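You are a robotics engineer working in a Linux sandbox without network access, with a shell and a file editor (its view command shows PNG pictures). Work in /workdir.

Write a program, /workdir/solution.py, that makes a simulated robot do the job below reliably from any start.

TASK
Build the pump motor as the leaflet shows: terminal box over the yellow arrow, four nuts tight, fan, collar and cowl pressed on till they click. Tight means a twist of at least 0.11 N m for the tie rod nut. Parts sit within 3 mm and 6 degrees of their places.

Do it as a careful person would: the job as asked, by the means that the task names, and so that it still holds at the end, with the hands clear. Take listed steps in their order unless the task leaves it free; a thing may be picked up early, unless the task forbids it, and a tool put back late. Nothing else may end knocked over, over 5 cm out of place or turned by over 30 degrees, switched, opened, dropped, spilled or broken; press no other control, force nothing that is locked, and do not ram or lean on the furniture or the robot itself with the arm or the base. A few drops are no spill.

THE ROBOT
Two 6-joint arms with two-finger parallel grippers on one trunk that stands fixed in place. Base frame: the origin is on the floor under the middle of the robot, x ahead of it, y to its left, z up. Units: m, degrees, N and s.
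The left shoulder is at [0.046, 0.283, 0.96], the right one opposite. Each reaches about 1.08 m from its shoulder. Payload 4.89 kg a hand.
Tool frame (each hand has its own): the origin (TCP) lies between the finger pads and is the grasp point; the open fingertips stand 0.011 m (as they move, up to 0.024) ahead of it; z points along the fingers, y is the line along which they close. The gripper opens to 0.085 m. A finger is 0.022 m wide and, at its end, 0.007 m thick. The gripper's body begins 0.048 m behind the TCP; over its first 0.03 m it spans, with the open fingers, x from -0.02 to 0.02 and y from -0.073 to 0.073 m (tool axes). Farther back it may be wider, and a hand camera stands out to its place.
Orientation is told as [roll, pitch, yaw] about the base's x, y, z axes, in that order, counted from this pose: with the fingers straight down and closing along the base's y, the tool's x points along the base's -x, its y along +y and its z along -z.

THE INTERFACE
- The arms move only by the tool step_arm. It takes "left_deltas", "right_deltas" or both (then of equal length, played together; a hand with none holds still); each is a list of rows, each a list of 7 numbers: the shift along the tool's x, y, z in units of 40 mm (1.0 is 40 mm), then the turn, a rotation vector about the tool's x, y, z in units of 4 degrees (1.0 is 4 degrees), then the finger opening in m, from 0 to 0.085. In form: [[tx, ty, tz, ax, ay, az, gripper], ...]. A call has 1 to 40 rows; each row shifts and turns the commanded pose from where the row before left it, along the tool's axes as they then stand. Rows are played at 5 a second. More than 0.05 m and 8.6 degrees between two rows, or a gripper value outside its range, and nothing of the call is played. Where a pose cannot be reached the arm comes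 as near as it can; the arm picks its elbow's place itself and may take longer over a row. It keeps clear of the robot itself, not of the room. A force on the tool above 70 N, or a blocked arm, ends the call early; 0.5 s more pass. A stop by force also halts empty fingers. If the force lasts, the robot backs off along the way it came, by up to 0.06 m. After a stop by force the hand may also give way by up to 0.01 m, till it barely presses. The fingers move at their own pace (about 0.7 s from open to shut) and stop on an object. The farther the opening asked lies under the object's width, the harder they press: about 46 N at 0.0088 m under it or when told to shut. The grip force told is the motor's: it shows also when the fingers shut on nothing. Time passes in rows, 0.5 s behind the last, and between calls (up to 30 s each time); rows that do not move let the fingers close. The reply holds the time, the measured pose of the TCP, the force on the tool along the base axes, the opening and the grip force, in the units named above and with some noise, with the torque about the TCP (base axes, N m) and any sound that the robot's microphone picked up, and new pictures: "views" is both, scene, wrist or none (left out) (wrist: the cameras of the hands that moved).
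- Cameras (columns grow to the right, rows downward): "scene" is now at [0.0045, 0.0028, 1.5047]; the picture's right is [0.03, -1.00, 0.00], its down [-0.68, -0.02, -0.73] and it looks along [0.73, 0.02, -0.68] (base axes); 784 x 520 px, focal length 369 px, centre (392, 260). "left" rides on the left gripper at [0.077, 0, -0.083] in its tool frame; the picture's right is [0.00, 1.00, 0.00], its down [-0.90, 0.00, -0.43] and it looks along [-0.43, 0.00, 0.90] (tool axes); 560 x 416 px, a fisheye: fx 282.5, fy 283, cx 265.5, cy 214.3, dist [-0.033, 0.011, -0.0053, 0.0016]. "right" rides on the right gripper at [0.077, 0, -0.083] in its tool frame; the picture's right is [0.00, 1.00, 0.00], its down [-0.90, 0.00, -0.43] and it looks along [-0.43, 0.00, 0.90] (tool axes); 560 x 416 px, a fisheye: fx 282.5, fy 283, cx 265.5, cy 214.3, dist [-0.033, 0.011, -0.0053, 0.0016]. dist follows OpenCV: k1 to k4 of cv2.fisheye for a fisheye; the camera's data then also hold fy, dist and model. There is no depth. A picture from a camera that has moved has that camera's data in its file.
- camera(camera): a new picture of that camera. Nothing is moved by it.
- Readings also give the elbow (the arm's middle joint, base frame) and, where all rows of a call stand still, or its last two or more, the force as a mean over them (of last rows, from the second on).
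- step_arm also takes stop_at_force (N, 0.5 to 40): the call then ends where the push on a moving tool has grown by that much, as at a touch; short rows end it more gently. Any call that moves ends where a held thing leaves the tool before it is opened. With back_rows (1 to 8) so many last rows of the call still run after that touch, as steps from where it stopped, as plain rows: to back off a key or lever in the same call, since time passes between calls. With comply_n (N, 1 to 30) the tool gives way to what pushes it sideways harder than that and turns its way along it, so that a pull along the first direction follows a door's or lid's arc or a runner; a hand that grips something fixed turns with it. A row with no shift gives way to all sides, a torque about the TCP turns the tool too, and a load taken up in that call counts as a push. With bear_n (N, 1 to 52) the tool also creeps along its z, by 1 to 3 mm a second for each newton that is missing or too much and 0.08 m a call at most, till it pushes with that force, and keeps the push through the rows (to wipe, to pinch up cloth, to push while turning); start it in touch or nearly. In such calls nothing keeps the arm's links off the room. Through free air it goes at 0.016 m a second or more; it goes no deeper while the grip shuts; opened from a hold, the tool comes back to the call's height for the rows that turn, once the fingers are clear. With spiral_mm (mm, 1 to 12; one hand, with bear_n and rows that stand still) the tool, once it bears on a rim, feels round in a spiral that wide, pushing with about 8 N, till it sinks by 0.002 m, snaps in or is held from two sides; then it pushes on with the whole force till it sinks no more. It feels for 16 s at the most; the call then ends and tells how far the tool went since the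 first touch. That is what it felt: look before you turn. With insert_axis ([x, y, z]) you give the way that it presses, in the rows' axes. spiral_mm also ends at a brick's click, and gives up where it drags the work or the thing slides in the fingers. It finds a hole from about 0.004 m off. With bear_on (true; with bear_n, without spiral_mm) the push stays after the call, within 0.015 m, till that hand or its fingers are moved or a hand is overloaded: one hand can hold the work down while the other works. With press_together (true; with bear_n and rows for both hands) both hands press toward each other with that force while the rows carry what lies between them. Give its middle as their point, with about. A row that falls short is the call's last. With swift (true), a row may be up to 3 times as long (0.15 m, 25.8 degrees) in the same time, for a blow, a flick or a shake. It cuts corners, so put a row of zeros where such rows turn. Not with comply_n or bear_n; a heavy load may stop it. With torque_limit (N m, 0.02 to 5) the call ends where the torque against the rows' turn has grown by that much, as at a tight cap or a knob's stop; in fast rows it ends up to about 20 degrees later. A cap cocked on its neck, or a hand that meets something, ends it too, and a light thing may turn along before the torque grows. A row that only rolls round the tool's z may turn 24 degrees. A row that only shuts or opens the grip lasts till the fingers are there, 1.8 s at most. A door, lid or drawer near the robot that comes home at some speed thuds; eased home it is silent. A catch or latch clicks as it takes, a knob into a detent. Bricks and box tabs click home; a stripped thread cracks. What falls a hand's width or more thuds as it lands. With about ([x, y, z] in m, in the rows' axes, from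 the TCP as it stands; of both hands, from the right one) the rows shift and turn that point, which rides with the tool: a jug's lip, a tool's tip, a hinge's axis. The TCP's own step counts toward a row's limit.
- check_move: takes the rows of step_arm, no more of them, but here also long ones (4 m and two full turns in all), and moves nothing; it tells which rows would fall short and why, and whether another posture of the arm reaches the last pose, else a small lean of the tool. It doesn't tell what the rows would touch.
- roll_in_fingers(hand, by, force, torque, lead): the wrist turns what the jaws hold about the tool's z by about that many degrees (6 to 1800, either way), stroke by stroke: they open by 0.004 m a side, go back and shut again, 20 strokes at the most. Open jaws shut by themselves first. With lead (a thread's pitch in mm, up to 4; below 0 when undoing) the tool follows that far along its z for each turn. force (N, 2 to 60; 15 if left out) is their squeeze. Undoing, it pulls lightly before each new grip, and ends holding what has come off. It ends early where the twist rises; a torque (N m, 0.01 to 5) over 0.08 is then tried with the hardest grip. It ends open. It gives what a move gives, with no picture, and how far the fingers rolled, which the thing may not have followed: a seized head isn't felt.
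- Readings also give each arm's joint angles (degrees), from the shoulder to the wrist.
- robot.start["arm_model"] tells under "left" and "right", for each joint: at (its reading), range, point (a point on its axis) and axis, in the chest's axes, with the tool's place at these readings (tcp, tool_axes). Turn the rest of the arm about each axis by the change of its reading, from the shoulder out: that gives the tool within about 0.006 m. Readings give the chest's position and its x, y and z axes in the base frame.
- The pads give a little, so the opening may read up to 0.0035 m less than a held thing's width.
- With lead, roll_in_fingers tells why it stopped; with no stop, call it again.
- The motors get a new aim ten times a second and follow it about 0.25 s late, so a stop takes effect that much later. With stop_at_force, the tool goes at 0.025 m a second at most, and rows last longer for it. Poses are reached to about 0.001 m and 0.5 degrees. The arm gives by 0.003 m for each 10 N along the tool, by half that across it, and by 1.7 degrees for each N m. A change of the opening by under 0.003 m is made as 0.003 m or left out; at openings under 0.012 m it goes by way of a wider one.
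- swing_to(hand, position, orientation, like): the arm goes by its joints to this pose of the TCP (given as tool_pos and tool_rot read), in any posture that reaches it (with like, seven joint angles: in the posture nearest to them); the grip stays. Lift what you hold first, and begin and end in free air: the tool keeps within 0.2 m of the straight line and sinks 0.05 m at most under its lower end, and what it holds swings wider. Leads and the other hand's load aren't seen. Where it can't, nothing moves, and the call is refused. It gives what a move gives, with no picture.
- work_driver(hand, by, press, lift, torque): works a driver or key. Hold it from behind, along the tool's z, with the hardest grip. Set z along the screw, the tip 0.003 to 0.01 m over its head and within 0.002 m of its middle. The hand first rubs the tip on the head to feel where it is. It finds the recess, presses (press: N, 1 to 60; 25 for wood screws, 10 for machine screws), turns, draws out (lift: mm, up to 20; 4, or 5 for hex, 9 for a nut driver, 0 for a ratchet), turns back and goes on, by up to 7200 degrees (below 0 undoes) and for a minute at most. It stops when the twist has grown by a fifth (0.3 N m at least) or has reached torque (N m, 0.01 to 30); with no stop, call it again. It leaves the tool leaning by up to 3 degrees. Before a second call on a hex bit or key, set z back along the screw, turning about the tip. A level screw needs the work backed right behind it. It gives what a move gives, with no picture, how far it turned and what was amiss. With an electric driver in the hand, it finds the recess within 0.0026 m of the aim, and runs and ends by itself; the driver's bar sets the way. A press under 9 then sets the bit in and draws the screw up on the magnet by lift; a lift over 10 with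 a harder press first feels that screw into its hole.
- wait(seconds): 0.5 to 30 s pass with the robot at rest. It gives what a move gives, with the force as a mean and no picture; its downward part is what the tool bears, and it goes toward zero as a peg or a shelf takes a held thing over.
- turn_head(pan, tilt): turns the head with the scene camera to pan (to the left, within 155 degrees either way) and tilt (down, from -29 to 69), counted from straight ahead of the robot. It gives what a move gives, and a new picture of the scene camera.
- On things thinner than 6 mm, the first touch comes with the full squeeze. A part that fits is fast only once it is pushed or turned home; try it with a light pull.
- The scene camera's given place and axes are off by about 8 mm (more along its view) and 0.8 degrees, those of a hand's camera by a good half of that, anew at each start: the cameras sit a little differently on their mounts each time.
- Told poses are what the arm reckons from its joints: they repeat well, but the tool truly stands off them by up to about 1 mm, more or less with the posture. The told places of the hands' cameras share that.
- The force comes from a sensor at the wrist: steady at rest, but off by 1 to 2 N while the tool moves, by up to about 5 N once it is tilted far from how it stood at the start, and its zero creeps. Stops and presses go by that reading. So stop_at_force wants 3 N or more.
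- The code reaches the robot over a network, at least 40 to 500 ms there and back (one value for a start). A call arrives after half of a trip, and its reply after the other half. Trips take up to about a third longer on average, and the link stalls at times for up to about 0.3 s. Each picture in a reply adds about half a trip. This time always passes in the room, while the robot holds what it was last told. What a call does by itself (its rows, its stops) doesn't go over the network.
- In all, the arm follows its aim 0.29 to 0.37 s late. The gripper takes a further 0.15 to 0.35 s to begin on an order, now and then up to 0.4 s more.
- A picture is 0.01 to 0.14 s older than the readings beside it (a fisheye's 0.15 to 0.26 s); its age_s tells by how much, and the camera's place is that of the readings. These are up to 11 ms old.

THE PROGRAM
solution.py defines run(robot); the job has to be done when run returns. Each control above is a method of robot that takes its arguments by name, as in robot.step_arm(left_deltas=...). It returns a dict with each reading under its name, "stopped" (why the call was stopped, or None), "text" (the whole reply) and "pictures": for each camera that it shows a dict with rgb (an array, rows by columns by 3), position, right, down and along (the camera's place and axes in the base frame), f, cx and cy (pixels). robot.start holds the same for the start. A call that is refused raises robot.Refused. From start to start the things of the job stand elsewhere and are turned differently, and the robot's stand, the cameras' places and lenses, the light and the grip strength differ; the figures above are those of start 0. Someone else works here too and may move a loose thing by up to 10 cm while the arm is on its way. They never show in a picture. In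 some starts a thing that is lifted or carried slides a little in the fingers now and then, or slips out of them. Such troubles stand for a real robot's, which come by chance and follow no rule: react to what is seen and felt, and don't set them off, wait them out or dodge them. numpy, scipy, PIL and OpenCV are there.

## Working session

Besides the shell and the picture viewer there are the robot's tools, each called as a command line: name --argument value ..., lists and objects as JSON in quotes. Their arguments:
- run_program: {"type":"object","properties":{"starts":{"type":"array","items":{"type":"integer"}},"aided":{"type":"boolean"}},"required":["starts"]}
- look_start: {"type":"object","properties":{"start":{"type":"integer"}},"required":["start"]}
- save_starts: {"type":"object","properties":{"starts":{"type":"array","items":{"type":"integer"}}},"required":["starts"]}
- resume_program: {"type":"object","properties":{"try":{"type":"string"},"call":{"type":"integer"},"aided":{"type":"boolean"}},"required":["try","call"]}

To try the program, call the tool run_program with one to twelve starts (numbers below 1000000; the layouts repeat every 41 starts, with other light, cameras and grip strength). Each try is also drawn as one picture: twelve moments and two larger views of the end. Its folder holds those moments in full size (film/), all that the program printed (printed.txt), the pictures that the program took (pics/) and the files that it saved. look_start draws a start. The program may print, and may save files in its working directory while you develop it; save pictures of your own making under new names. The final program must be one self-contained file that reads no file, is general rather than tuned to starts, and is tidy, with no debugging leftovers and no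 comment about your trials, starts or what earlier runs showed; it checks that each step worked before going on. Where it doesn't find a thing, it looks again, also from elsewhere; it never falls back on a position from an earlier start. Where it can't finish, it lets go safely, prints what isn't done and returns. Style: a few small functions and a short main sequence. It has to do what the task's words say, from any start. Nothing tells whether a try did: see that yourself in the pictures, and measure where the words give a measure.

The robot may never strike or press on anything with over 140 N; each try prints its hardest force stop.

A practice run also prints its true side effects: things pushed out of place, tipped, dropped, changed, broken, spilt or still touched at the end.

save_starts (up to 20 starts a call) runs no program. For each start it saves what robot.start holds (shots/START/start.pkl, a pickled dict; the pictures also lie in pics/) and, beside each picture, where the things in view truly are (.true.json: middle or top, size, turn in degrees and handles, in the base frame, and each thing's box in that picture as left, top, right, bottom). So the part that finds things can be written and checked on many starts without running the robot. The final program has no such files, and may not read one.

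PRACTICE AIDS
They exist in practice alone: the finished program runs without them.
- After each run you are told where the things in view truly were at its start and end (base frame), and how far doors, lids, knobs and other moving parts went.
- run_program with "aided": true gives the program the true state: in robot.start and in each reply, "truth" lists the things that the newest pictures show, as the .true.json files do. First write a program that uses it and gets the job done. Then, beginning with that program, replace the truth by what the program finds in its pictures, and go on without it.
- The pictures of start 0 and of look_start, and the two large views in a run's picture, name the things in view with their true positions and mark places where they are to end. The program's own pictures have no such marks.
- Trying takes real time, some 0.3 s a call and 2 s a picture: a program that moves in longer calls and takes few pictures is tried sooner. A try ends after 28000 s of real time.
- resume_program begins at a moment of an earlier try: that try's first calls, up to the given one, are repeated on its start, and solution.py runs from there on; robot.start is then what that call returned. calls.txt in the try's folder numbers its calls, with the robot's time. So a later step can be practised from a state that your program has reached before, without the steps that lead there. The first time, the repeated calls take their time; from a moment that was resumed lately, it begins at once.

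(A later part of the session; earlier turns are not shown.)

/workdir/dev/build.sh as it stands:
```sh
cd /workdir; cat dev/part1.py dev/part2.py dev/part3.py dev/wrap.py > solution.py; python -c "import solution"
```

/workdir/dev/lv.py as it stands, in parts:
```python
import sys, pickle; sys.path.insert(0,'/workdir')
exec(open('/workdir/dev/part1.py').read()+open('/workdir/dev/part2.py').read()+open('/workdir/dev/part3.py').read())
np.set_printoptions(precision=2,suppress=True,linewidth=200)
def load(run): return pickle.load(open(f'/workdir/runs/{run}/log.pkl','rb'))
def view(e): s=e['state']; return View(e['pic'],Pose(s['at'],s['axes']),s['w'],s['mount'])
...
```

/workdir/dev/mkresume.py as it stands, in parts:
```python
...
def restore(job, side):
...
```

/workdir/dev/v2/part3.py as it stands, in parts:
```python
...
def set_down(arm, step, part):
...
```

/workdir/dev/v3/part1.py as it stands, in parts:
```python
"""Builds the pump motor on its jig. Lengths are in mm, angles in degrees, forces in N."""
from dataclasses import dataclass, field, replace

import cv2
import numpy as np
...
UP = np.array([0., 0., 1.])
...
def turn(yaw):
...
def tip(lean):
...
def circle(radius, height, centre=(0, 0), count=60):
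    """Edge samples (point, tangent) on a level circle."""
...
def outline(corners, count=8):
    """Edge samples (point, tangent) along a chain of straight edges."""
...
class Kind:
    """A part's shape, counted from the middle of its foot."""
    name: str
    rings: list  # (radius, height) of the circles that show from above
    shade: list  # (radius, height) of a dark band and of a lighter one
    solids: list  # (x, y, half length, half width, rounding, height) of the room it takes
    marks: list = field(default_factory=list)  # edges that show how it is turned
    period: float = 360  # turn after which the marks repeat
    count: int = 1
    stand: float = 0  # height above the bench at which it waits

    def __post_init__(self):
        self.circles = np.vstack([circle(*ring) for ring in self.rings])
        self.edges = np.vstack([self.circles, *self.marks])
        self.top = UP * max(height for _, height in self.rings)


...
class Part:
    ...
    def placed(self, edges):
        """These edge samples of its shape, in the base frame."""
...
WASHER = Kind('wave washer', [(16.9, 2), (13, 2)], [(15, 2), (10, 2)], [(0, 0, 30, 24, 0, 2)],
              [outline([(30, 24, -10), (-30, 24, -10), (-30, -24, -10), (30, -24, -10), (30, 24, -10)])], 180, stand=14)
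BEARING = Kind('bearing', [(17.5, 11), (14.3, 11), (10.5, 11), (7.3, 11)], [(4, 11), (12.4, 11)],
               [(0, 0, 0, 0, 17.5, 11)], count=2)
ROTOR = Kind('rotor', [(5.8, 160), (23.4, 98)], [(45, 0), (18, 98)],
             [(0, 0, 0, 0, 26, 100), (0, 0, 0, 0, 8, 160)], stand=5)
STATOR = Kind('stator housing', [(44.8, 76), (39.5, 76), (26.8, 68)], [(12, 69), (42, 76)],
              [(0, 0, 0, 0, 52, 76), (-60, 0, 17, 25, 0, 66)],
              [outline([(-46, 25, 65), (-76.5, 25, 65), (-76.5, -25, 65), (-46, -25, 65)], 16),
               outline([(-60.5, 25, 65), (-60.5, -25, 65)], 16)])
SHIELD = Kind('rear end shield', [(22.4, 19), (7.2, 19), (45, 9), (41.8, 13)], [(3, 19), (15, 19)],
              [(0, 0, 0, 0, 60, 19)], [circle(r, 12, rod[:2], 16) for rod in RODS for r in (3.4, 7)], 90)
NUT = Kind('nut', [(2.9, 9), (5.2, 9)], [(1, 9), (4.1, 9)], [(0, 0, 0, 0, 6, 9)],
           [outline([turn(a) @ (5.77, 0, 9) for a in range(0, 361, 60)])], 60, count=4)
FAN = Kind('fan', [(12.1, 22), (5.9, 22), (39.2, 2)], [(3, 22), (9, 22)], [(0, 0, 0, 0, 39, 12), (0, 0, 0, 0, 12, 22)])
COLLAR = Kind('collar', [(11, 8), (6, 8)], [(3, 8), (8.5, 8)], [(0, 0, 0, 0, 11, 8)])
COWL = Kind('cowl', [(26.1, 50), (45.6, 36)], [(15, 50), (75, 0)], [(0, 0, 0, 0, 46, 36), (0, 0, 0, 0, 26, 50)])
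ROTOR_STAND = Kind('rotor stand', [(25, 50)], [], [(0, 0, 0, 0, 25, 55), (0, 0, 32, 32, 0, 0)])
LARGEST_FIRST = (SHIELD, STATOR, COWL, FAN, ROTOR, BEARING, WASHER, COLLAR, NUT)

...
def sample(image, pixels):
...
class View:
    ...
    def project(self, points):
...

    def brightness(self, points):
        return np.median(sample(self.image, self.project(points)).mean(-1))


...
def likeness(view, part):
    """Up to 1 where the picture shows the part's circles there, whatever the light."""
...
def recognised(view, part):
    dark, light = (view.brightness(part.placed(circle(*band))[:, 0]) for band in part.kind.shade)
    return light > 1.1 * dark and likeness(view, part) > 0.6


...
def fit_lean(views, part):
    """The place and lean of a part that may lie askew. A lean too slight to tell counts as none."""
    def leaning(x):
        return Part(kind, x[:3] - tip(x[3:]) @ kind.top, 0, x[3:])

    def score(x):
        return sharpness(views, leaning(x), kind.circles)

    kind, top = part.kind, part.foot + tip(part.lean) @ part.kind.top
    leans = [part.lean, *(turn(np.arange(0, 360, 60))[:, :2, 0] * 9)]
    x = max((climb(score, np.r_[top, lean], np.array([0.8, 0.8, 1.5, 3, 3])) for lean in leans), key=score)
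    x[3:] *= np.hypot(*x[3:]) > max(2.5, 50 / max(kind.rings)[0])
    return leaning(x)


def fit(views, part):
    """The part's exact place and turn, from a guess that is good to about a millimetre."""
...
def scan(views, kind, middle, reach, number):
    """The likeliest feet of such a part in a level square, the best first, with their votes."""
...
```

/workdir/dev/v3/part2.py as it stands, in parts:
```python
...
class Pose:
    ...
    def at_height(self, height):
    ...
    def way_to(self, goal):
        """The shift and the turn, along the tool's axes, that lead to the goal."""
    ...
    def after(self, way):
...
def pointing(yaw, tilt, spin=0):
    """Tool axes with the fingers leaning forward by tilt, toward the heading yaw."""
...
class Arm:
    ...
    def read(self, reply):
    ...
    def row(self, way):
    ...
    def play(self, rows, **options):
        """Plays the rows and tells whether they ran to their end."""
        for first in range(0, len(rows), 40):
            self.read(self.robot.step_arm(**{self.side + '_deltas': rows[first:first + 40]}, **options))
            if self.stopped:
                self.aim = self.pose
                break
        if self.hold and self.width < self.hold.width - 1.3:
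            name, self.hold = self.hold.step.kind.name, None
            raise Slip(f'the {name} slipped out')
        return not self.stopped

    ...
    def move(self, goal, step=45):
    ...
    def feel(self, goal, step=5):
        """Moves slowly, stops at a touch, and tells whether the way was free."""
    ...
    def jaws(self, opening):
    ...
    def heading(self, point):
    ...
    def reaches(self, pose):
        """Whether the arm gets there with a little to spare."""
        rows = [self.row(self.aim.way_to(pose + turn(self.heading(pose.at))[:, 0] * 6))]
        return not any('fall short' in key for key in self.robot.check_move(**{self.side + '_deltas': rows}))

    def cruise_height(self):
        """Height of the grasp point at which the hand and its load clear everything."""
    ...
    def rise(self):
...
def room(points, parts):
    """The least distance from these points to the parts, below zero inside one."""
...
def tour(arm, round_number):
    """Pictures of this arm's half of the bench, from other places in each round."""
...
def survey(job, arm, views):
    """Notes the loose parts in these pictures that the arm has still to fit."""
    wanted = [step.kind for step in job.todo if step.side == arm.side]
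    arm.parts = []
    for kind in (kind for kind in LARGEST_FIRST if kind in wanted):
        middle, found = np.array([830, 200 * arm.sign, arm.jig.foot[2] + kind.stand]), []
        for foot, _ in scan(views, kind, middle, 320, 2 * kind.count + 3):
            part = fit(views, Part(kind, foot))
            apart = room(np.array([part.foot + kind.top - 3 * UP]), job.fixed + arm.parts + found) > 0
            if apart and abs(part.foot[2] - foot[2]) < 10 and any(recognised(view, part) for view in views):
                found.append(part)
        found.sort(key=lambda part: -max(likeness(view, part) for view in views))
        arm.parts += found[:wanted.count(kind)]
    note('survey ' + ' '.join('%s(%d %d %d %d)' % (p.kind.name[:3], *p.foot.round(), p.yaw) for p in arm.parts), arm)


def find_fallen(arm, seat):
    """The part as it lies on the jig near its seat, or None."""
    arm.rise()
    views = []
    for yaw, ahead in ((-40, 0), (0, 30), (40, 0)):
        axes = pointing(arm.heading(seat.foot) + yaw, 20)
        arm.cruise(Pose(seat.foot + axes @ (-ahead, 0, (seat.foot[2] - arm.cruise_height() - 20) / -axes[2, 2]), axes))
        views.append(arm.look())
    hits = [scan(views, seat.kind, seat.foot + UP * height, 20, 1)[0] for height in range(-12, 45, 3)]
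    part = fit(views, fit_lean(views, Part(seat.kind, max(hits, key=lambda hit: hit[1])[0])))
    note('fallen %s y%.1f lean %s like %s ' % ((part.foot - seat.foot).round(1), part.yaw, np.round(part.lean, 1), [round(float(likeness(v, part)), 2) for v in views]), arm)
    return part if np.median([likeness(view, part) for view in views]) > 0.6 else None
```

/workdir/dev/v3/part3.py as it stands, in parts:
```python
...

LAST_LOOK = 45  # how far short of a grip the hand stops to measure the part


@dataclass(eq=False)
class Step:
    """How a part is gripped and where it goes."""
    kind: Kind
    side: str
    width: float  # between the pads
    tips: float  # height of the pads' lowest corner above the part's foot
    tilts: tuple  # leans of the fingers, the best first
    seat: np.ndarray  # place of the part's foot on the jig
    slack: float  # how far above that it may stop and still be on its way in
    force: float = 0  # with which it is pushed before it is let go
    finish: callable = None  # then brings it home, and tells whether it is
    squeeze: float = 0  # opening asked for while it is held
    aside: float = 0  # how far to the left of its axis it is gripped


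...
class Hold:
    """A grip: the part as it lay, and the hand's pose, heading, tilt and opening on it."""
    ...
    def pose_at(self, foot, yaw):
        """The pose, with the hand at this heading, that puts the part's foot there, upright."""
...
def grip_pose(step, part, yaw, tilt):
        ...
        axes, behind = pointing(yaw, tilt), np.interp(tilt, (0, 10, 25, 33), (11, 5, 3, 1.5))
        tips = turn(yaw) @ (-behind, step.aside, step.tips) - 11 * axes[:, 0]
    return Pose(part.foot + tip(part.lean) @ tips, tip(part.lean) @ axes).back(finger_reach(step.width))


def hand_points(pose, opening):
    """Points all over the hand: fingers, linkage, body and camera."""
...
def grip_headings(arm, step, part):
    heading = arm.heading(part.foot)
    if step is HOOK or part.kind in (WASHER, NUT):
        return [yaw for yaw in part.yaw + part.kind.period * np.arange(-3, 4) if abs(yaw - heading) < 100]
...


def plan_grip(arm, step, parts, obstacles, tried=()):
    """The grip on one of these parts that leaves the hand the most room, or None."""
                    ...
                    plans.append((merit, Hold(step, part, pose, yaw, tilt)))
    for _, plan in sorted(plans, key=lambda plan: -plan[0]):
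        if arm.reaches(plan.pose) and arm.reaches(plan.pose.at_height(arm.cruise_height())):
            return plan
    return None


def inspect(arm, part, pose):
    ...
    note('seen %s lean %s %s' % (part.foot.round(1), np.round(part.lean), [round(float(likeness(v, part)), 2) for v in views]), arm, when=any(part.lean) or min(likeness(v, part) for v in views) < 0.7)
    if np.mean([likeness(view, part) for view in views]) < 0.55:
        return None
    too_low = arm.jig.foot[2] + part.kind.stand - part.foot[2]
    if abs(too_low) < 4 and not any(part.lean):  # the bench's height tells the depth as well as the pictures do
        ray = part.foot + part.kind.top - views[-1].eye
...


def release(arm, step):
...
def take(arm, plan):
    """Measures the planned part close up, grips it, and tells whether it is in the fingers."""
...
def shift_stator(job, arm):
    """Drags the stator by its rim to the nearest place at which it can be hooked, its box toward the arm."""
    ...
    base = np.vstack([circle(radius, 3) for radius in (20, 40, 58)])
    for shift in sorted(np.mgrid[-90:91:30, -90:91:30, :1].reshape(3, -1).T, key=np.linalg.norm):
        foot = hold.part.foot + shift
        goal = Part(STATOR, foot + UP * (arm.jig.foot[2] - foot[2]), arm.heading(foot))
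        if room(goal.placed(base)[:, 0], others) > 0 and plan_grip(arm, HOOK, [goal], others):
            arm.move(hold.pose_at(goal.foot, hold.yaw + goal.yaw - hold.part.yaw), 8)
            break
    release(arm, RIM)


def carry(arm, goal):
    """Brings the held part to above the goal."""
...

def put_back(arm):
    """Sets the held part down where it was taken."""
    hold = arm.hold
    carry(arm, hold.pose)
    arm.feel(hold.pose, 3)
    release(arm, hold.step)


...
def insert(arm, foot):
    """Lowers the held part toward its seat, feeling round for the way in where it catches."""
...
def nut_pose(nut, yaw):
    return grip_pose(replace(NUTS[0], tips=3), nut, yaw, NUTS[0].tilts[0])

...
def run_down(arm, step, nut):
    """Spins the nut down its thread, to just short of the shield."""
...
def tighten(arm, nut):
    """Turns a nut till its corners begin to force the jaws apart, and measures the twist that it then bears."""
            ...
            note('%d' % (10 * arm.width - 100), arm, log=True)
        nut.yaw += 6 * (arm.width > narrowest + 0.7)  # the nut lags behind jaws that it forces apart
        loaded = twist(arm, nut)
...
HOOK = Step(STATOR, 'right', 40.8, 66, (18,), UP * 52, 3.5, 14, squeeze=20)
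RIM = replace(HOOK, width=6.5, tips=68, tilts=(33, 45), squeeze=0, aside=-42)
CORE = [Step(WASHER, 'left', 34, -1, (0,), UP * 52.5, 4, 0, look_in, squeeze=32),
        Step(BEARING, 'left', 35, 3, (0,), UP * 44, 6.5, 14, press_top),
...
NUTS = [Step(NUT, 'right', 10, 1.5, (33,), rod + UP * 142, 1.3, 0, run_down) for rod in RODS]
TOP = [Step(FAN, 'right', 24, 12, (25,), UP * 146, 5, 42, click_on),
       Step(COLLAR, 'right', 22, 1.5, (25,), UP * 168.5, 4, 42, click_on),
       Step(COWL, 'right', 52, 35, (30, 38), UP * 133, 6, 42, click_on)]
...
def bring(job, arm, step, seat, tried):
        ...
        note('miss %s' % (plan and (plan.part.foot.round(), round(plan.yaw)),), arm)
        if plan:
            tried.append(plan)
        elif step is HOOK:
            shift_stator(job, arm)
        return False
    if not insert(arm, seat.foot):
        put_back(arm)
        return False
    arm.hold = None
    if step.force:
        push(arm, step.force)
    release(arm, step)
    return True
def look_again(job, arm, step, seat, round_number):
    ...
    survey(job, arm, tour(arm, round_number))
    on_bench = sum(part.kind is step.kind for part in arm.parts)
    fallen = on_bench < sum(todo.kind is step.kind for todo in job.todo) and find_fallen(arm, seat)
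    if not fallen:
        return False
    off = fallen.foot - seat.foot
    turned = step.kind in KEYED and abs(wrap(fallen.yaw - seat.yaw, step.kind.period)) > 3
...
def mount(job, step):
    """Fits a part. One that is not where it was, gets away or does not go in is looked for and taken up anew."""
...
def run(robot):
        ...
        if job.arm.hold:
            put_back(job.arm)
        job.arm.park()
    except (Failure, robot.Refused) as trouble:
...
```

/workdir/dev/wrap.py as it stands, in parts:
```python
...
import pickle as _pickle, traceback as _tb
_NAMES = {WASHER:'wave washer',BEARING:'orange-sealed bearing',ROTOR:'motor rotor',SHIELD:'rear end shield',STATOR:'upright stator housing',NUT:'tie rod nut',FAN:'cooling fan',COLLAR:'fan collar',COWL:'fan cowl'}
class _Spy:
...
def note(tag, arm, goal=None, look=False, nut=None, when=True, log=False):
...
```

View /workdir/dev/v.png

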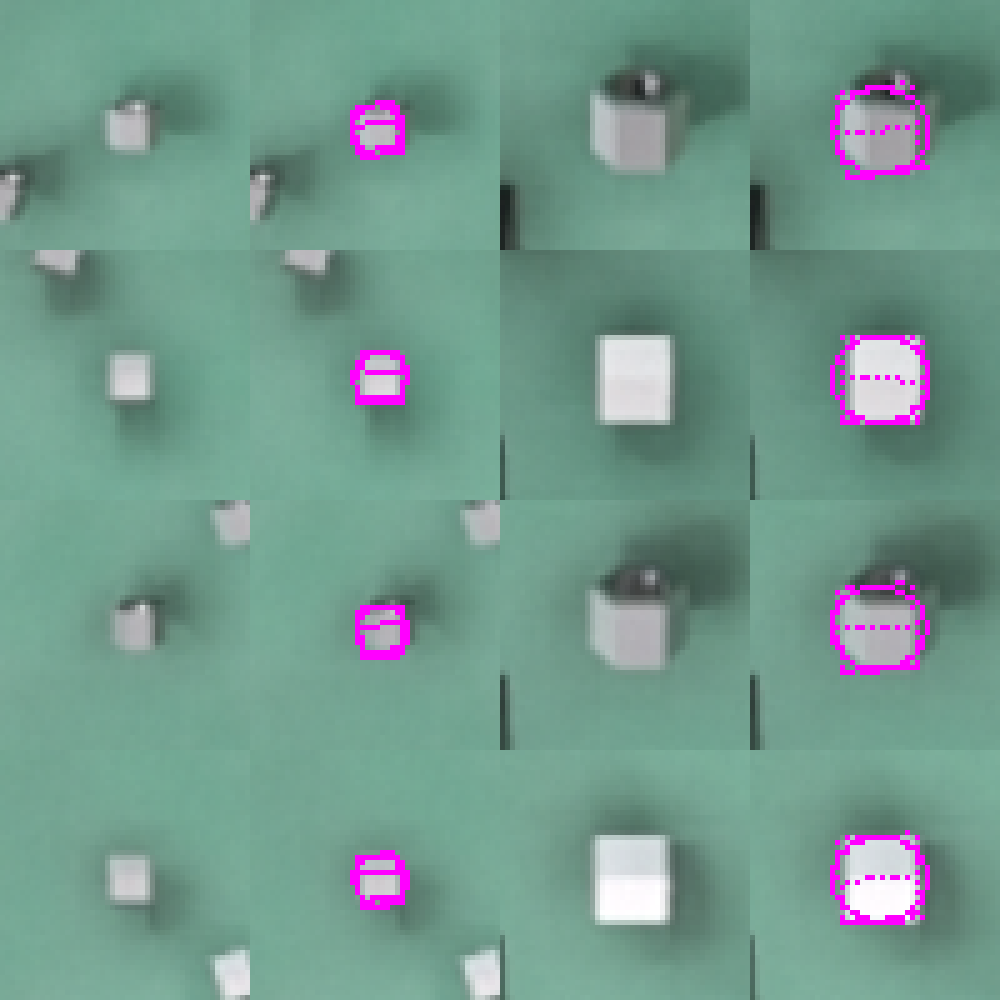

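```bash
cd /workdir/dev; python - <<'EOF'
import json,glob
seen=set()
for f in glob.glob('/workdir/shots/0/pics/*.true.json'):
    d=json.load(open(f))
    for o in (d if isinstance(d,list) else d.get('things',d)):
        if o['name'] not in seen: seen.add(o['name']); print(o['name'],o['centre'],o['size'],o.get('foot_top_z'))
EOF
grep -h "MOVED\|SLIP" ../runs/03[2-9]_*/notes.txt | cut -c1-170 | head -50
```

```text
wave washer [0.73, 0.37, 0.755] [0.034, 0.034, 0.002] [0.754, 0.756]
orange-sealed bearing [0.672, 0.224, 0.745] [0.035, 0.035, 0.011] [0.74, 0.751]
motor rotor [0.87, 0.24, 0.825] [0.051, 0.051, 0.16] [0.745, 0.905]
upright stator housing [0.864, -0.203, 0.778] [0.104, 0.128, 0.076] [0.74, 0.816]
rear end shield [0.828, 0.364, 0.749] [0.094, 0.094, 0.019] [0.74, 0.759]
cooling fan [0.889, -0.355, 0.751] [0.078, 0.078, 0.022] [0.74, 0.762]
fan collar [0.672, -0.32, 0.744] [0.022, 0.022, 0.008] [0.74, 0.748]
fan cowl [1.017, -0.279, 0.765] [0.092, 0.092, 0.05] [0.74, 0.79]
nut driver [0.664, -0.013, 0.755] [0.229, 0.034, 0.03] [0.74, 0.77]
174 278 SLIP stator true (960 -155 740) d (-16.0 -10.4 -119.3) y-62 t0  w20.4 F(-1 1 1)
257 426 SLIP rear e true (864 25 855) d (15.0 -14.5 -77.9) y-178 t65  w35.2 F(0 -0 0)
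297 476 SLIP rear e true (850 39 863) d (0.0 -1.3 -11.5) y-90 t2  w12.0 F(-0 0 2)
179 303   MOVED stator (4.0 43.7 134.0) t0 at (786 41 1016) ['insert', 'carry', 'cruise', 'move', 'glide']
179 303 SLIP stator true (849 40 792) d (-0.8 -1.3 -141.6) y-81 t0  w20.4 F(-2 1 1)
235 374   MOVED rear e (-0.3 2.1 102.6) t0 at (912 416 872) ['carry', 'cruise', 'rise', 'move', 'glide']
235 374 SLIP rear e true (913 418 740) d (1.0 1.8 -101.4) y-54 t0  w0.0 F(-0 -0 -1)
191 330 SLIP stator true (973 -146 740) d (-2.9 -2.2 -18.9) y-65 t0  w20.4 F(-1 1 1)
170 344   MOVED stator (1.6 1.5 0.4) t7 at (785 37 1016) ['insert', 'carry', 'cruise', 'move', 'glide']
173 352   MOVED stator (1.8 -0.6 -1.3) t8 at (786 37 976) ['mount', 'bring', 'insert', 'move', 'glide']
178 360   MOVED stator (2.4 0.2 -0.1) t10 at (784 38 972) ['mount', 'bring', 'insert', 'feel', 'glide']
205 402   MOVED stator (2.5 -0.6 -0.2) t12 at (784 39 971) ['mount', 'bring', 'insert', 'feel', 'glide']
208 407   MOVED stator (-0.1 2.0 16.9) t31 at (783 39 986) ['mount', 'bring', 'insert', 'feel', 'glide']
208 407 SLIP stator true (849 35 847) d (0.9 -6.9 -54.3) y-86 t31  w21.3 F(-5 4 1)
101 163   MOVED bearin (0.4 -0.1 143.2) t0 at (739 277 906) ['carry', 'cruise', 'rise', 'move', 'glide']
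101 163 SLIP bearin true (740 278 740) d (0.7 0.6 -140.2) y-53 t0  w0.0 F(0 0 -1)
197 317   MOVED stator (43.8 37.9 184.7) t6 at (821 -11 1016) ['insert', 'carry', 'cruise', 'move', 'glide']
197 317 SLIP stator true (888 -78 738) d (6.6 -47.2 -194.4) y-107 t6  w20.4 F(0 -1 0)
194 380   MOVED rotor (-0.5 0.6 6.8) t0 at (851 40 963) ['bring', 'insert', 'carry', 'feel', 'glide']
761 1491   MOVED cowl (0.9 0.1 3.2) t0 at (846 38 991) ['insert', 'carry', 'cruise', 'move', 'glide']
764 1499   MOVED cowl (0.5 -0.3 -1.2) t3 at (847 38 938) ['mount', 'bring', 'insert', 'feel', 'glide']
340 529   MOVED bearin (0.0 0.6 3.1) t0 at (749 149 960) ['carry', 'cruise', 'rise', 'move', 'glide']
494 762   MOVED nut (73.8 5.3 85.5) t90 at (766 -108 881) ['carry', 'cruise', 'rise', 'move', 'glide']
494 762 SLIP nut true (756 -105 738) d (-15.6 2.1 -115.4) y-110 t90  w0.0 F(1 -1 0)
562 865   MOVED nut (86.5 3.5 69.7) t90 at (787 -146 875) ['carry', 'cruise', 'rise', 'move', 'glide']
562 865 SLIP nut true (760 -138 740) d (-33.0 9.3 -106.9) y-129 t90  w0.0 F(1 -2 0)
```

```bash
cd /workdir/dev; python - <<'EOF'
import re
def sub(f, a, b, n=1):
    s = open(f).read(); assert s.count(a) >= 1, (f, a); assert n != 1 or s.count(a) == 1, (f, a, s.count(a)); open(f, 'w').write(s.replace(a, b))
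# --- part1
sub('part1.py', """    stand: float = 0  # height above the bench at which it waits
""", """    stand: float = 0  # height above the bench at which it waits
    tone: callable = np.mean  # of a colour, by which the bands are told apart
""")
sub('part1.py', """FAN = Kind(""", """TOPPLED_NUT = Kind('nut', [(5.7, 5)], [(12, 0), (2, 8)], [(0, 0, 0, 0, 7, 10)],
                   [outline([(4.5, y, z), (-4.5, y, z), (-4.5, -y, z), (4.5, -y, z), (4.5, y, z)])
                    for y, z in ((5.77, 5), (2.9, 10))], 90, count=4, tone=lambda rgb: rgb[0] / rgb[1])
FAN = Kind(""")
sub('part1.py', "WASHER, COLLAR, NUT)", "WASHER, COLLAR, NUT, TOPPLED_NUT)")
sub('part1.py', """    def brightness(self, points):
        return np.median(sample(self.image, self.project(points)).mean(-1))
""", """    def colour(self, points):
        return np.median(sample(self.image, self.project(points)), 0)
""")
sub('part1.py', """    dark, light = (view.brightness(part.placed(circle(*band))[:, 0]) for band in part.kind.shade)
""", """    dark, light = (part.kind.tone(view.colour(part.placed(circle(*band))[:, 0])) for band in part.kind.shade)
""")
sub('part1.py', """    kind, top = part.kind, part.foot + tip(part.lean) @ part.kind.top
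""", """    kind, top = part.kind, part.foot + tip(part.lean) @ part.kind.top
    if max(kind.rings)[0] < 10:
        return part
""")
EOF
cat > t5.py <<'EOF'
from lv import *
L=load('040_start7')
LY=TOPPLED_NUT
for i in range(0,8,2):
    vs=[view(e) for e in L[i:i+2]]
    foot=np.array((756,-105.5,740.) if i<4 else (760,-138,740.))
    f=scan(vs[-1:],LY,foot,8,1)[0][0]
    p=fit(vs,Part(LY,f))
    print(f,p.foot,p.yaw,np.array([likeness(v,p) for v in vs]),np.array([likeness(v,Part(LY,f)) for v in vs]),[(o['centre'],o['yaw']) for o in L[i]['truth'] if o['name']=='tie rod nut' and o['tilt']>45])
L=load('039_start7')
T=[e for e in L if e['n']>494 and e['where'][-2]=='tour']
for i in range(0,len(T),4):
    vs=[view(e) for e in T[i:i+4]]
    jig=T[i]['state']['jig']
    for foot,vote in scan(vs,LY,np.array([830,-200,jig[0][2]]),320,11):
        p=fit(vs,Part(LY,foot))
        if any(recognised(v,p) for v in vs): print(i,'  ',foot[:2],'%.2f'%vote,p.foot.round(),'%d'%p.yaw,np.array([likeness(v,p) for v in vs]),[int(recognised(v,p)) for v in vs])
EOF
python t5.py
```

```text
[ 758.  -107.5  740. ] [ 755.52 -106.2   741.16] -17.592311760613597 [0.71 0.34] [0.61 0.45] [([0.756, -0.105, 0.745], -110.0), ([0.76, -0.138, 0.745], -129.0)]
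[ 756.  -104.5  740. ] [ 755.28 -106.82  744.07] -19.72263307280939 [0.84 0.58] [0.73 0.61] [([0.756, -0.105, 0.745], -110.0), ([0.76, -0.138, 0.745], -129.0)]
[ 762. -140.  740.] [ 760.94 -139.41  740.25] -37.30701051447204 [0.63 0.53] [0.55 0.62] [([0.756, -0.105, 0.745], -110.0), ([0.76, -0.138, 0.745], -129.0)]
[ 761. -137.  740.] [ 760.74 -138.74  741.26] 39.79103166785079 [0.82 0.5 ] [0.78 0.61] [([0.756, -0.105, 0.745], -110.0), ([0.76, -0.138, 0.745], -129.0)]
0    [ 685. -206.] 0.96 [ 685. -206.  741.] 0 [0.95 0.   0.   0.98] [1, 0, 0, 1]
0    [ 756. -107.] 0.75 [ 756. -107.  742.] -20 [0.72 0.   0.   0.78] [1, 0, 0, 1]
0    [ 784. -185.] 0.70 [ 783. -184.  744.] -22 [0.86 0.94 0.87 0.82] [1, 1, 1, 1]
0    [ 795. -148.] 0.65 [ 794. -147.  744.] 43 [0.84 0.94 0.83 0.76] [1, 1, 1, 1]
4    [ 685. -206.] 0.93 [ 685. -205.  740.] -18 [0.9  0.   0.   0.98] [1, 0, 0, 1]
4    [ 756. -107.] 0.72 [ 756. -107.  742.] -21 [0.61 0.   0.   0.77] [1, 0, 0, 1]
4    [ 760. -138.] 0.60 [ 760. -139.  743.] -37 [0.68 0.85 0.76 0.76] [1, 1, 1, 1]
8    [ 685. -206.] 0.95 [ 685. -206.  741.] 0 [0.92 0.   0.   0.98] [1, 0, 0, 1]
8    [ 760. -138.] 0.67 [ 760. -139.  742.] -39 [0.69 0.76 0.   0.63] [1, 1, 0, 1]
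8    [ 755. -106.] 0.57 [ 755. -107.  742.] -16 [0.71 0.86 0.71 0.6 ] [1, 1, 1, 1]
12    [ 685. -206.] 0.93 [ 686. -206.  741.] -17 [0.91 0.   0.   0.96] [1, 0, 0, 1]
12    [ 756. -106.] 0.75 [ 756. -106.  741.] -16 [0.75 0.75 0.81 0.63] [1, 1, 1, 1]
12    [ 760. -138.] 0.71 [ 760. -139.  743.] -38 [0.64 0.81 0.75 0.8 ] [1, 1, 1, 1]
12    [780. 115.] 0.52 [778. 110. 747.] 0 [0.72 0.   0.76 0.85] [0, 0, 1, 0]
16    [ 685. -205.] 0.95 [ 684. -206.  743.] 9 [0.92 0.   0.   0.99] [1, 0, 0, 0]
16    [ 756. -106.] 0.78 [ 756. -106.  742.] -2 [0.68 0.77 0.78 0.84] [1, 1, 1, 1]
16    [ 761. -138.] 0.58 [ 760. -139.  743.] -41 [0.71 0.72 0.74 0.81] [1, 1, 1, 1]
20    [ 685. -206.] 0.95 [ 685. -206.  741.] -2 [0.93 0.   0.   0.99] [1, 0, 0, 1]
20    [781. 114.] 0.75 [779. 112. 745.] 0 [0.83 0.   0.   0.87] [0, 0, 0, 1]
20    [ 757. -107.] 0.67 [ 756. -106.  741.] -17 [0.67 0.   0.   0.63] [1, 0, 0, 1]
20    [ 761. -139.] 0.63 [ 760. -139.  744.] -29 [0.73 0.   0.   0.61] [1, 0, 0, 1]
24    [ 685. -206.] 0.94 [ 685. -206.  742.] -2 [0.91 0.94 0.   0.98] [1, 1, 0, 1]
24    [ 756. -106.] 0.73 [ 756. -107.  742.] -17 [0.63 0.76 0.84 0.61] [1, 1, 1, 1]
24    [ 761. -139.] 0.69 [ 760. -139.  743.] -39 [0.64 0.88 0.74 0.77] [1, 1, 1, 1]
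28    [ 685. -206.] 0.93 [ 685. -206.  743.] -28 [0.92 0.   0.   0.96] [1, 0, 0, 0]
28    [ 756. -106.] 0.77 [ 756. -107.  741.] -16 [0.72 0.   0.84 0.72] [1, 0, 1, 1]
28    [ 761. -138.] 0.71 [ 760. -139.  743.] -40 [0.68 0.75 0.82 0.79] [1, 1, 1, 1]
```

```bash
cd /workdir/dev; cat > ed.py <<'EOF'
def sub(f, a, b):
    s = open(f).read(); assert s.count(a) == 1, (f, a, s.count(a)); open(f, 'w').write(s.replace(a, b))
EOF
python - <<'EOF'
from ed import sub
# --- part2
sub('part2.py', '''        """Whether the arm gets there with a little to spare."""
        rows = [self.row(self.aim.way_to(pose + turn(self.heading(pose.at))[:, 0] * 6))]
        return not any('fall short' in key for key in self.robot.check_move(**{self.side + '_deltas': rows}))
''', '''        """Whether the arm gets there from above, with a little to spare."""
        pose = pose + turn(self.heading(pose.at))[:, 0] * 6
        above = pose.at_height(self.cruise_height())
        rows = [self.row(self.aim.way_to(above)), self.row(above.way_to(pose))]
        return not any('fall short' in key for key in self.robot.check_move(**{self.side + '_deltas': rows}))
''')
sub('part2.py', '''    arm.parts = []
    for kind''', '''    wanted += [TOPPLED_NUT] * wanted.count(NUT)
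    arm.parts = []
    for kind''')
sub('part2.py', "for height in range(-12, 45, 3)]", "for height in range(-3, 45, 3)]")
sub('part2.py', """    return part if np.median([likeness(view, part) for view in views]) > 0.6 else None""",
"""    possible = part.foot[2] > seat.foot[2] - 5 and np.hypot(*part.lean) < 25
    return part if possible and np.median([likeness(view, part) for view in views]) > 0.42 else None""")
# --- part3
sub('part3.py', "    aside: float = 0  # how far to the left of its axis it is gripped\n", "    offset: tuple = (0, 0)  # of the grip from its axis, ahead and to the left\n")
sub('part3.py', "tips = turn(yaw) @ (-behind, step.aside, step.tips) - 11 * axes[:, 0]", "tips = turn(yaw) @ (step.offset[0] - behind, step.offset[1], step.tips) - 11 * axes[:, 0]")
sub('part3.py', "part.kind in (WASHER, NUT):", "part.kind in (WASHER, NUT, TOPPLED_NUT):")
sub('part3.py', """    for _, plan in sorted(plans, key=lambda plan: -plan[0]):
        if arm.reaches(plan.pose) and arm.reaches(plan.pose.at_height(arm.cruise_height())):
            return plan
    return None
""", """    return next((plan for _, plan in sorted(plans, key=lambda plan: -plan[0]) if arm.reaches(plan.pose)), None)
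""")
sub('part3.py', "for view in views]) < 0.55:", "for view in views]) < 0.45:")
sub('part3.py', "LAST_LOOK = 45  # how far short of a grip the hand stops to measure the part\n", "LAST_LOOK = 45  # how far short of a grip the hand stops to measure the part\nSHIFTS = sorted(np.mgrid[-90:91:30, -90:91:30, :1].reshape(3, -1).T, key=np.linalg.norm)\n")
sub('part3.py', """    for shift in sorted(np.mgrid[-90:91:30, -90:91:30, :1].reshape(3, -1).T, key=np.linalg.norm):
        foot = hold.part.foot + shift
        goal = Part(STATOR, foot + UP * (arm.jig.foot[2] - foot[2]), arm.heading(foot))
        if room(goal.placed(base)[:, 0], others) > 0 and plan_grip(arm, HOOK, [goal], others):
            arm.move(hold.pose_at(goal.foot, hold.yaw + goal.yaw - hold.part.yaw), 8)
            break
    release(arm, RIM)
""", """    for foot in hold.part.foot + SHIFTS:
        goal = Part(STATOR, foot + UP * (arm.jig.foot[2] - foot[2]), arm.heading(foot))
        pose = hold.pose_at(goal.foot, hold.yaw + goal.yaw - hold.part.yaw)
        if room(goal.placed(base)[:, 0], others) > 0 and arm.reaches(pose) and plan_grip(arm, HOOK, [goal], others):
            arm.move(pose, 8)
            break
    release(arm, RIM)


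def upend_nut(job, arm):
    \"\"\"Takes a nut that lies on its side, and sets it down on its face with the hand laid low.\"\"\"
    tried = []
    while len(tried) < 2 and not arm.hold:  # only the width in the jaws tells along from across
        tried.append(plan_grip(arm, UPEND, arm.parts, job.fixed + arm.parts, tried))
        if not tried[-1]:
            return
        take(arm, tried[-1])
    if not arm.hold:
        return
    hold, others = arm.hold, job.fixed + arm.parts
    laid = replace(hold, part=replace(hold.part, lean=turn(hold.yaw)[:2, 1] * -65))
    for foot, swerve in product(hold.part.foot + UP * 2 + SHIFTS, (-120, 120)):
        pose = laid.pose_at(foot, arm.heading(foot) + swerve)
        if room(np.array([foot]), others) > 35 and room(hand_points(pose, 20), others) > 10 and arm.reaches(pose):
            set_down(arm, pose)
            return
    set_down(arm, hold.pose)
""")
sub('part3.py', '''def put_back(arm):
    """Sets the held part down where it was taken."""
    hold = arm.hold
    carry(arm, hold.pose)
    arm.feel(hold.pose, 3)
    release(arm, hold.step)
''', '''def set_down(arm, pose):
    step = arm.hold.step
    carry(arm, pose)
    arm.feel(pose, 3)
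    note('set down', arm, pose)
    release(arm, step)
''')
sub('part3.py', """        if plan:
            tried.append(plan)
        elif step is HOOK:
            shift_stator(job, arm)
        return False
    if not insert(arm, seat.foot):
        put_back(arm)
        return False
""", """        if plan:
            tried.append(plan)
        if step.kind is NUT:
            upend_nut(job, arm)
        elif step is HOOK and not plan:
            shift_stator(job, arm)
        return False
    if not insert(arm, seat.foot):
        tried.append(plan)
        set_down(arm, arm.hold.pose)
        return False
""")
sub('part3.py', "            put_back(job.arm)\n", "            set_down(job.arm, job.arm.hold.pose)\n")
sub('part3.py', """    on_bench = sum(part.kind is step.kind for part in arm.parts)
    fallen = on_bench < sum(todo.kind is step.kind for todo in job.todo) and find_fallen(arm, seat)
    if not fallen:
        return False
""", """    if sum(part.kind.name == step.kind.name for part in arm.parts) >= sum(todo.kind is step.kind for todo in job.todo):
        return False
    fallen = seat if step.kind is WASHER else find_fallen(arm, seat)  # the washer's own step looks for it there
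    if not fallen:
        return False
""")
sub('part3.py', "RIM = replace(HOOK, width=6.5, tips=68, tilts=(33, 45), squeeze=0, aside=-42)\n", "RIM = replace(HOOK, width=5.5, tips=68, tilts=(33, 45), squeeze=0, offset=(0, -42))\nUPEND = Step(TOPPLED_NUT, 'right', 11, 1, (0,), None, 0, offset=(-7.5, 0))\n")
sub('part2.py', "self.width < self.hold.width - 1.3:", "self.width < min(self.hold.width, self.hold.step.width) - 1.3:")
sub('part1.py', "from dataclasses import dataclass, field, replace\n", "from dataclasses import dataclass, field, replace\nfrom itertools import product\n")
sub('wrap.py', "NUT:'tie rod nut',", "NUT:'tie rod nut',TOPPLED_NUT:'tie rod nut',")
EOF
cat > t6.py <<'EOF'
from lv import *
p=Part(TOPPLED_NUT,np.array([760,-138,740.]),-39)
pose=grip_pose(UPEND,p,-39,0)
h=Hold(UPEND,p,pose,-39,0)
laid=replace(h,part=replace(p,lean=turn(-39)[:2,1]*-65))
q=laid.pose_at(p.foot+2*UP,-110)
print(q.axes-pointing(-110,-65), q.at)
c=q.at+q.axes@pose.axes.T@(p.foot+5*UP-pose.at); print('centre',c,'lowest hand',hand_points(q,11)[:,2].min())
EOF
python t6.py; grep -n "fall short" -r ../runs/039_start7/notes.txt | head -3
```

```text
[[ 0.  0.  0.]
 [-0.  0.  0.]
 [ 0. -0.  0.]] [ 753.34 -156.31  759.36]
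centre [ 758.45 -142.26  744.11] lowest hand 739.2505410071124
```

```bash
cd /workdir/dev; cat > b1.py <<'EOF'
def build(job):
    arm = restore(job, 'right')
    nuts = job.fixed[-2:]
    survey(job, arm, tour(arm, 0))
    nuts += [mount(job, step) for step in NUTS[2:]]
    for nut in nuts[:2]:
        run_down(arm, NUTS[0], nut)
    for nut in nuts + nuts:
        tighten(job.arm, nut)
    for step in TOP:
        mount(job, step)
EOF
python mkresume.py 039_start7 562 8 b1.py
```

```text
(no output)
```

resume_program --try "039_start7" --call 562 --aided true

```text
start 7: the program ran to its end; ended at 1972 s after 648 calls; force stops 0; side effects: none; picture: runs/041_start7/film.png
truly, at the start (base frame, m): wave washer middle [0.73, 0.37, 0.755], turned -90.0 degrees; orange-sealed bearing middle [0.749, 0.15, 0.745], turned -95.0 degrees; orange-sealed bearing middle [0.74, 0.278, 0.745], turned -54.0 degrees; motor rotor middle [0.87, 0.24, 0.825], turned -90.0 degrees; upright stator housing middle [0.91, -0.12, 0.778], turned -134.0 degrees; rear end shield middle [0.84, 0.427, 0.749], turned -77.0 degrees; cooling fan middle [0.877, -0.327, 0.751], turned -103.0 degrees; fan collar middle [0.684, -0.205, 0.744], turned -59.0 degrees; fan cowl middle [1.015, -0.298, 0.765], turned -115.0 degrees; nut driver middle [0.688, -0.008, 0.755], turned -86.0 degrees
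truly, at the end (base frame, m): upright stator housing middle [0.838, 0.04, 0.83], turned -91.0 degrees; rear end shield middle [0.85, 0.04, 0.873], turned -90.0 degrees; tie rod nut middle [0.811, 0.079, 0.881], turned -104.0 degrees; fan collar middle [0.85, 0.04, 0.912], turned -48.0 degrees; fan cowl middle [0.85, 0.04, 0.898], turned -93.0 degrees
Done: the motor is built.
```

```bash
cd /workdir; cut -c1-220 runs/041_start7/notes.txt
```

```text
1 868   HEARD thud
13 880 survey cow(1015 -298 739 0) fan(878 -327 740 0) col(685 -206 740 0) nut(794 -148 741 -14) nut(755 -107 743 0)   w85.1 F(1 -1 1)
24 908 gripped tilt 33 nut true (794 -148 740) d (1.0 0.2 -0.7) y-75 t0  w10.1 F(1 -1 0)
30 921 lowered nut true (889 1 883) d (0.7 0.4 -0.7) y-93 t0 togo (-0.5 -0.1 0.4) w10.1 F(0 -1 0)
52 1006 stroke [8.890e+02 6.000e-01 8.771e+02] true (889 1 876) d (-0.0 0.4 -1.1) y27 t0   w10.1 F(-3 -2 1)
54 1009 miss None   w17.6 F(1 -3 0)
63 1022 seen [ 754.9 -106.4  742.6] lean [0 0] [0.74, 0.53]   w22.7 F(0 -1 1)
66 1028 gripped tilt 0 nut true (755 -106 739) d (-0.3 0.5 -2.9) y-106 t90  w10.1 F(0 -1 2)
70 1038   MOVED nut (-0.3 0.7 0.1) t25 at (753 -128 960) ['set_down', 'carry', 'cruise', 'move', 'glide']
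72 1053 set down nut true (755 -110 740) d (-0.6 -3.7 -4.6) y-99 t25 togo (0.3 0.2 0.7) w10.1 F(-0 0 -1)
88 1073 survey cow(1015 -298 739 0) fan(878 -327 740 0) col(685 -206 740 0) nut(756 -112 740 22)   w85.1 F(1 -1 1)
99 1100 gripped tilt 33 nut true (755 -113 740) d (0.7 -0.2 -0.7) y-100 t0  w10.1 F(1 -2 0)
105 1114 lowered nut true (811 79 882) d (0.5 0.4 -0.5) y-87 t0 togo (-0.8 -0.1 -0.7) w10.1 F(1 -1 -2)
127 1199 stroke [811.2  78.2 877.1] true (811 79 876) d (-0.2 0.8 -1.1) y34 t0   w10.1 F(2 2 1)
151 1294 stroke [888.9  78.1 877.1] true (811 79 876) d (-77.9 0.9 -1.1) y33 t0   w10.1 F(3 -0 2)
175 1385 stroke [8.113e+02 7.000e-01 8.771e+02] true (811 79 876) d (-0.3 78.3 -1.1) y33 t0   w10.1 F(0 0 1)
203 1419 twist 0.00 yaw -34 true (811 79 876) d (-77.9 0.9 -0.9) y33 t0 10.1 1 1 1 1 1 1 1 1 1 1 1 F[2.0, 1.0, 1.0]  w17.6 F(1 -3 1)
224 1443   STOP stopped in row 1 (right hand): the held thing left the tool; the commanded pose is now the measured one
233 1453 twist 0.00 yaw -10 true (811 79 876) d (-77.9 0.9 -0.6) y33 t0 10.1 1 1 1 1 1 1 1 1 1 1 1 1 4 4 4 -100 F[1.0, -2.0, 1.0]  w17.9 F(1 -2 1)
257 1480 twist 0.22 yaw -4 true (811 79 876) d (-77.9 0.9 -0.4) y33 t0 11.2 12 15 15 12 9 4 1 4 4 9 F[1.0, 3.0, 0.0]  w18.5 F(1 -2 0)
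284 1512 twist 0.01 yaw -36 true (811 79 876) d (-0.3 78.3 -0.9) y33 t0 10.1 1 1 1 1 1 1 1 1 1 1 1 F[-2.0, 0.0, 1.0]  w17.9 F(1 -3 1)
312 1544 twist 0.21 yaw 5 true (811 79 876) d (-0.3 78.3 -0.6) y33 t0 10.1 1 1 1 1 1 1 1 1 1 1 4 4 4 9 F[-4.0, -5.0, -0.0]  w18.5 F(1 -3 -0)
339 1574 twist 0.01 yaw -39 true (811 79 876) d (-78.0 78.4 -0.9) y33 t0 10.1 1 1 1 1 1 1 1 1 1 1 1 F[1.0, -2.0, 1.0]  w17.9 F(1 -3 1)
367 1608 twist 0.25 yaw 2 true (811 79 876) d (-78.0 78.4 -0.6) y33 t0 10.1 1 1 1 1 1 1 1 1 1 1 4 4 4 9 F[-4.0, -4.0, 0.0]  w17.9 F(1 -3 0)
394 1637 twist 0.03 yaw -32 true (811 79 876) d (-0.2 0.8 -0.9) y-32 t0 10.1 1 1 1 1 1 1 1 1 1 1 1 F[2.0, 1.0, 2.0]  w17.9 F(1 -3 1)
413 1660   STOP stopped in row 1 (right hand): the held thing left the tool; the commanded pose is now the measured one
422 1670 twist 0.04 yaw 3 true (811 79 876) d (-0.2 0.8 -0.6) y-100 t0 10.1 1 1 1 1 1 1 1 1 1 1 4 4 4 -100 F[0.0, -3.0, 3.0]  w17.9 F(1 -2 1)
446 1697 twist 0.22 yaw 9 true (811 79 876) d (-0.2 0.8 -0.5) y-102 t0 11.2 12 15 15 12 12 4 1 4 4 9 F[-5.0, -4.0, 2.0]  w17.9 F(1 -2 1)
464 1720 twist 0.22 yaw 49 true (811 79 876) d (-77.9 0.9 -0.4) y-102 t0 10.4 9 12 F[-0.0, 2.0, -1.0]  w17.6 F(1 -1 0)
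482 1741 twist 0.15 yaw 59 true (811 79 876) d (-0.3 78.3 -0.6) y-102 t0 10.4 9 12 F[1.0, -1.0, -0.0]  w17.6 F(1 -1 -0)
491 1752   STOP stopped in row 1 (right hand): the held thing left the tool; the commanded pose is now the measured one
500 1762 twist 0.04 yaw 50 true (811 79 876) d (-78.0 78.4 -0.6) y-102 t0 10.4 9 -100 F[-1.0, -2.0, 3.0]  w17.9 F(1 -1 -0)
523 1786 twist 0.24 yaw 2 true (811 79 876) d (-78.0 78.4 -0.5) y-102 t0 11.2 15 15 15 12 9 4 1 4 9 F[3.0, -3.0, 1.0]  w18.5 F(1 -3 1)
533 1800   STOP stopped in row 1 (right hand): the held thing left the tool; the commanded pose is now the measured one
542 1810 twist 0.00 yaw 51 true (811 79 876) d (-0.2 0.8 -0.4) y-103 t0 10.9 12 12 -100 F[-0.0, -2.0, 3.0]  w17.9 F(1 -1 0)
564 1833 twist 0.23 yaw 9 true (811 79 876) d (-0.2 0.8 -0.3) y-104 t0 11.5 15 12 12 9 4 1 4 9 F[-2.0, -2.0, 2.0]  w17.9 F(1 -2 1)
577 1854 gripped tilt 25 fan true (878 -327 740) d (0.9 -0.5 -0.8) y-104 t0  w24.1 F(1 -2 1)
582 1865 lowered fan true (851 40 915) d (0.7 0.4 -0.9) y-80 t0 togo (0.3 -0.0 28.7) w24.1 F(0 -1 -0)
586 1872 lowered fan true (851 40 887) d (0.5 -0.3 -0.9) y-80 t0 togo (0.4 0.7 0.7) w24.1 F(-4 -2 2)
590 1876   HEARD snap
590 1876 pushed True fan true (851 40 886) d (0.7 -0.2 -0.8) y-80 t0 togo (-0.9 -0.2 -0.7) w24.1 F(-6 -3 20)
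605 1899 gripped tilt 25 collar true (684 -206 740) d (0.0 0.3 -0.9) y-60 t0  w22.1 F(1 -2 1)
611 1912 lowered collar true (850 40 909) d (0.1 0.7 -1.2) y-48 t0 togo (-0.2 -0.3 0.4) w22.1 F(0 -1 1)
614 1915   HEARD snap
614 1915 pushed True collar true (851 40 908) d (0.8 0.3 -1.1) y-48 t0 togo (0.1 0.2 -0.8) w22.1 F(-1 -2 13)
629 1938 gripped tilt 30 cowl true (1015 -298 740) d (1.9 0.1 -0.5) y-115 t0  w52.1 F(1 -2 3)
635 1953 lowered cowl true (851 40 873) d (0.7 -0.1 -3.5) y-93 t2 togo (-0.1 0.4 2.3) w52.1 F(0 -0 4)
643 1962   HEARD snap
643 1962 pushed True cowl true (850 40 873) d (0.6 -0.3 -0.5) y-93 t0 togo (-1.7 -0.3 -3.1) w52.1 F(-8 -3 36)
```

```bash
cd /workdir/dev; python - <<'EOF'
from ed import sub
sub('part3.py', "replace(NUTS[0], tips=3)", "replace(NUTS[0], tips=2)")
sub('part3.py', "nut.yaw += 6 * (arm.width > narrowest + 0.7)", "nut.yaw += 9 * (abs(arm.width - narrowest) > 0.7)")
sub('part1.py', "    stand: float = 0  # height above the bench at which it waits\n", "    stands: tuple = (0,)  # heights above the bench at which it may lie\n")
sub('part1.py', "180, stand=14)", "180, stands=(14, 0))")
sub('part1.py', "stand=5)", "stands=(5,))")
sub('part2.py', """        middle, found = np.array([830, 200 * arm.sign, arm.jig.foot[2] + kind.stand]), []
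        for foot, _ in scan(views, kind, middle, 320, 2 * kind.count + 3):
""", """        middles, found = [np.array([830, 200 * arm.sign, arm.jig.foot[2] + stand]) for stand in kind.stands], []
        for foot, _ in (hit for middle in middles for hit in scan(views, kind, middle, 320, 2 * kind.count + 3)):
""")
sub('part3.py', "    too_low = arm.jig.foot[2] + part.kind.stand - part.foot[2]\n", "    too_low = min((arm.jig.foot[2] + stand - part.foot[2] for stand in part.kind.stands), key=abs)\n")
EOF
cat > inject.py <<'EOF'

_carry = carry
_dropped = set()
def carry(arm, goal):
    import random
    kind = arm.hold.step.kind
    key = arm.hold.step if kind is not NUT else NUT
    rng = random.Random(str(arm.robot.start['left_tool_pos']) + kind.name + str(len(_dropped)))
    if kind in INJECT and id(key) not in _dropped:
        _dropped.add(id(key))
        share = rng.choice(INJECT[kind])
        arm.move(arm.aim + UP * 20, 10)
        if share < 0:
            arm.move(arm.aim + UP * -share, 25)
        else:
            if kind is ROTOR: arm.move(arm.aim.at_height(arm.jig.foot[2] + 67 + arm.hold.hang))
            else: arm.rise()
            arm.move(arm.aim.after(arm.aim.way_to(goal.at_height(arm.aim.at[2])) * share))
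        note('INJECT %s' % share, arm)
        opening = arm.opening
        arm.jaws(arm.width + 8); arm.jaws(opening)
        note('INJECT did not drop', arm)
    _carry(arm, goal)
EOF
sh build.sh; cat quick.py inject.py >> ../solution.py; cat >> ../solution.py <<'EOF'
INJECT = {k: (-100, 0.3, 0.5) for k in (WASHER, BEARING, SHIELD, NUT, FAN, COLLAR, COWL)}
EOF
cd ..; python -c "import solution"
```

```text
(no output)
```

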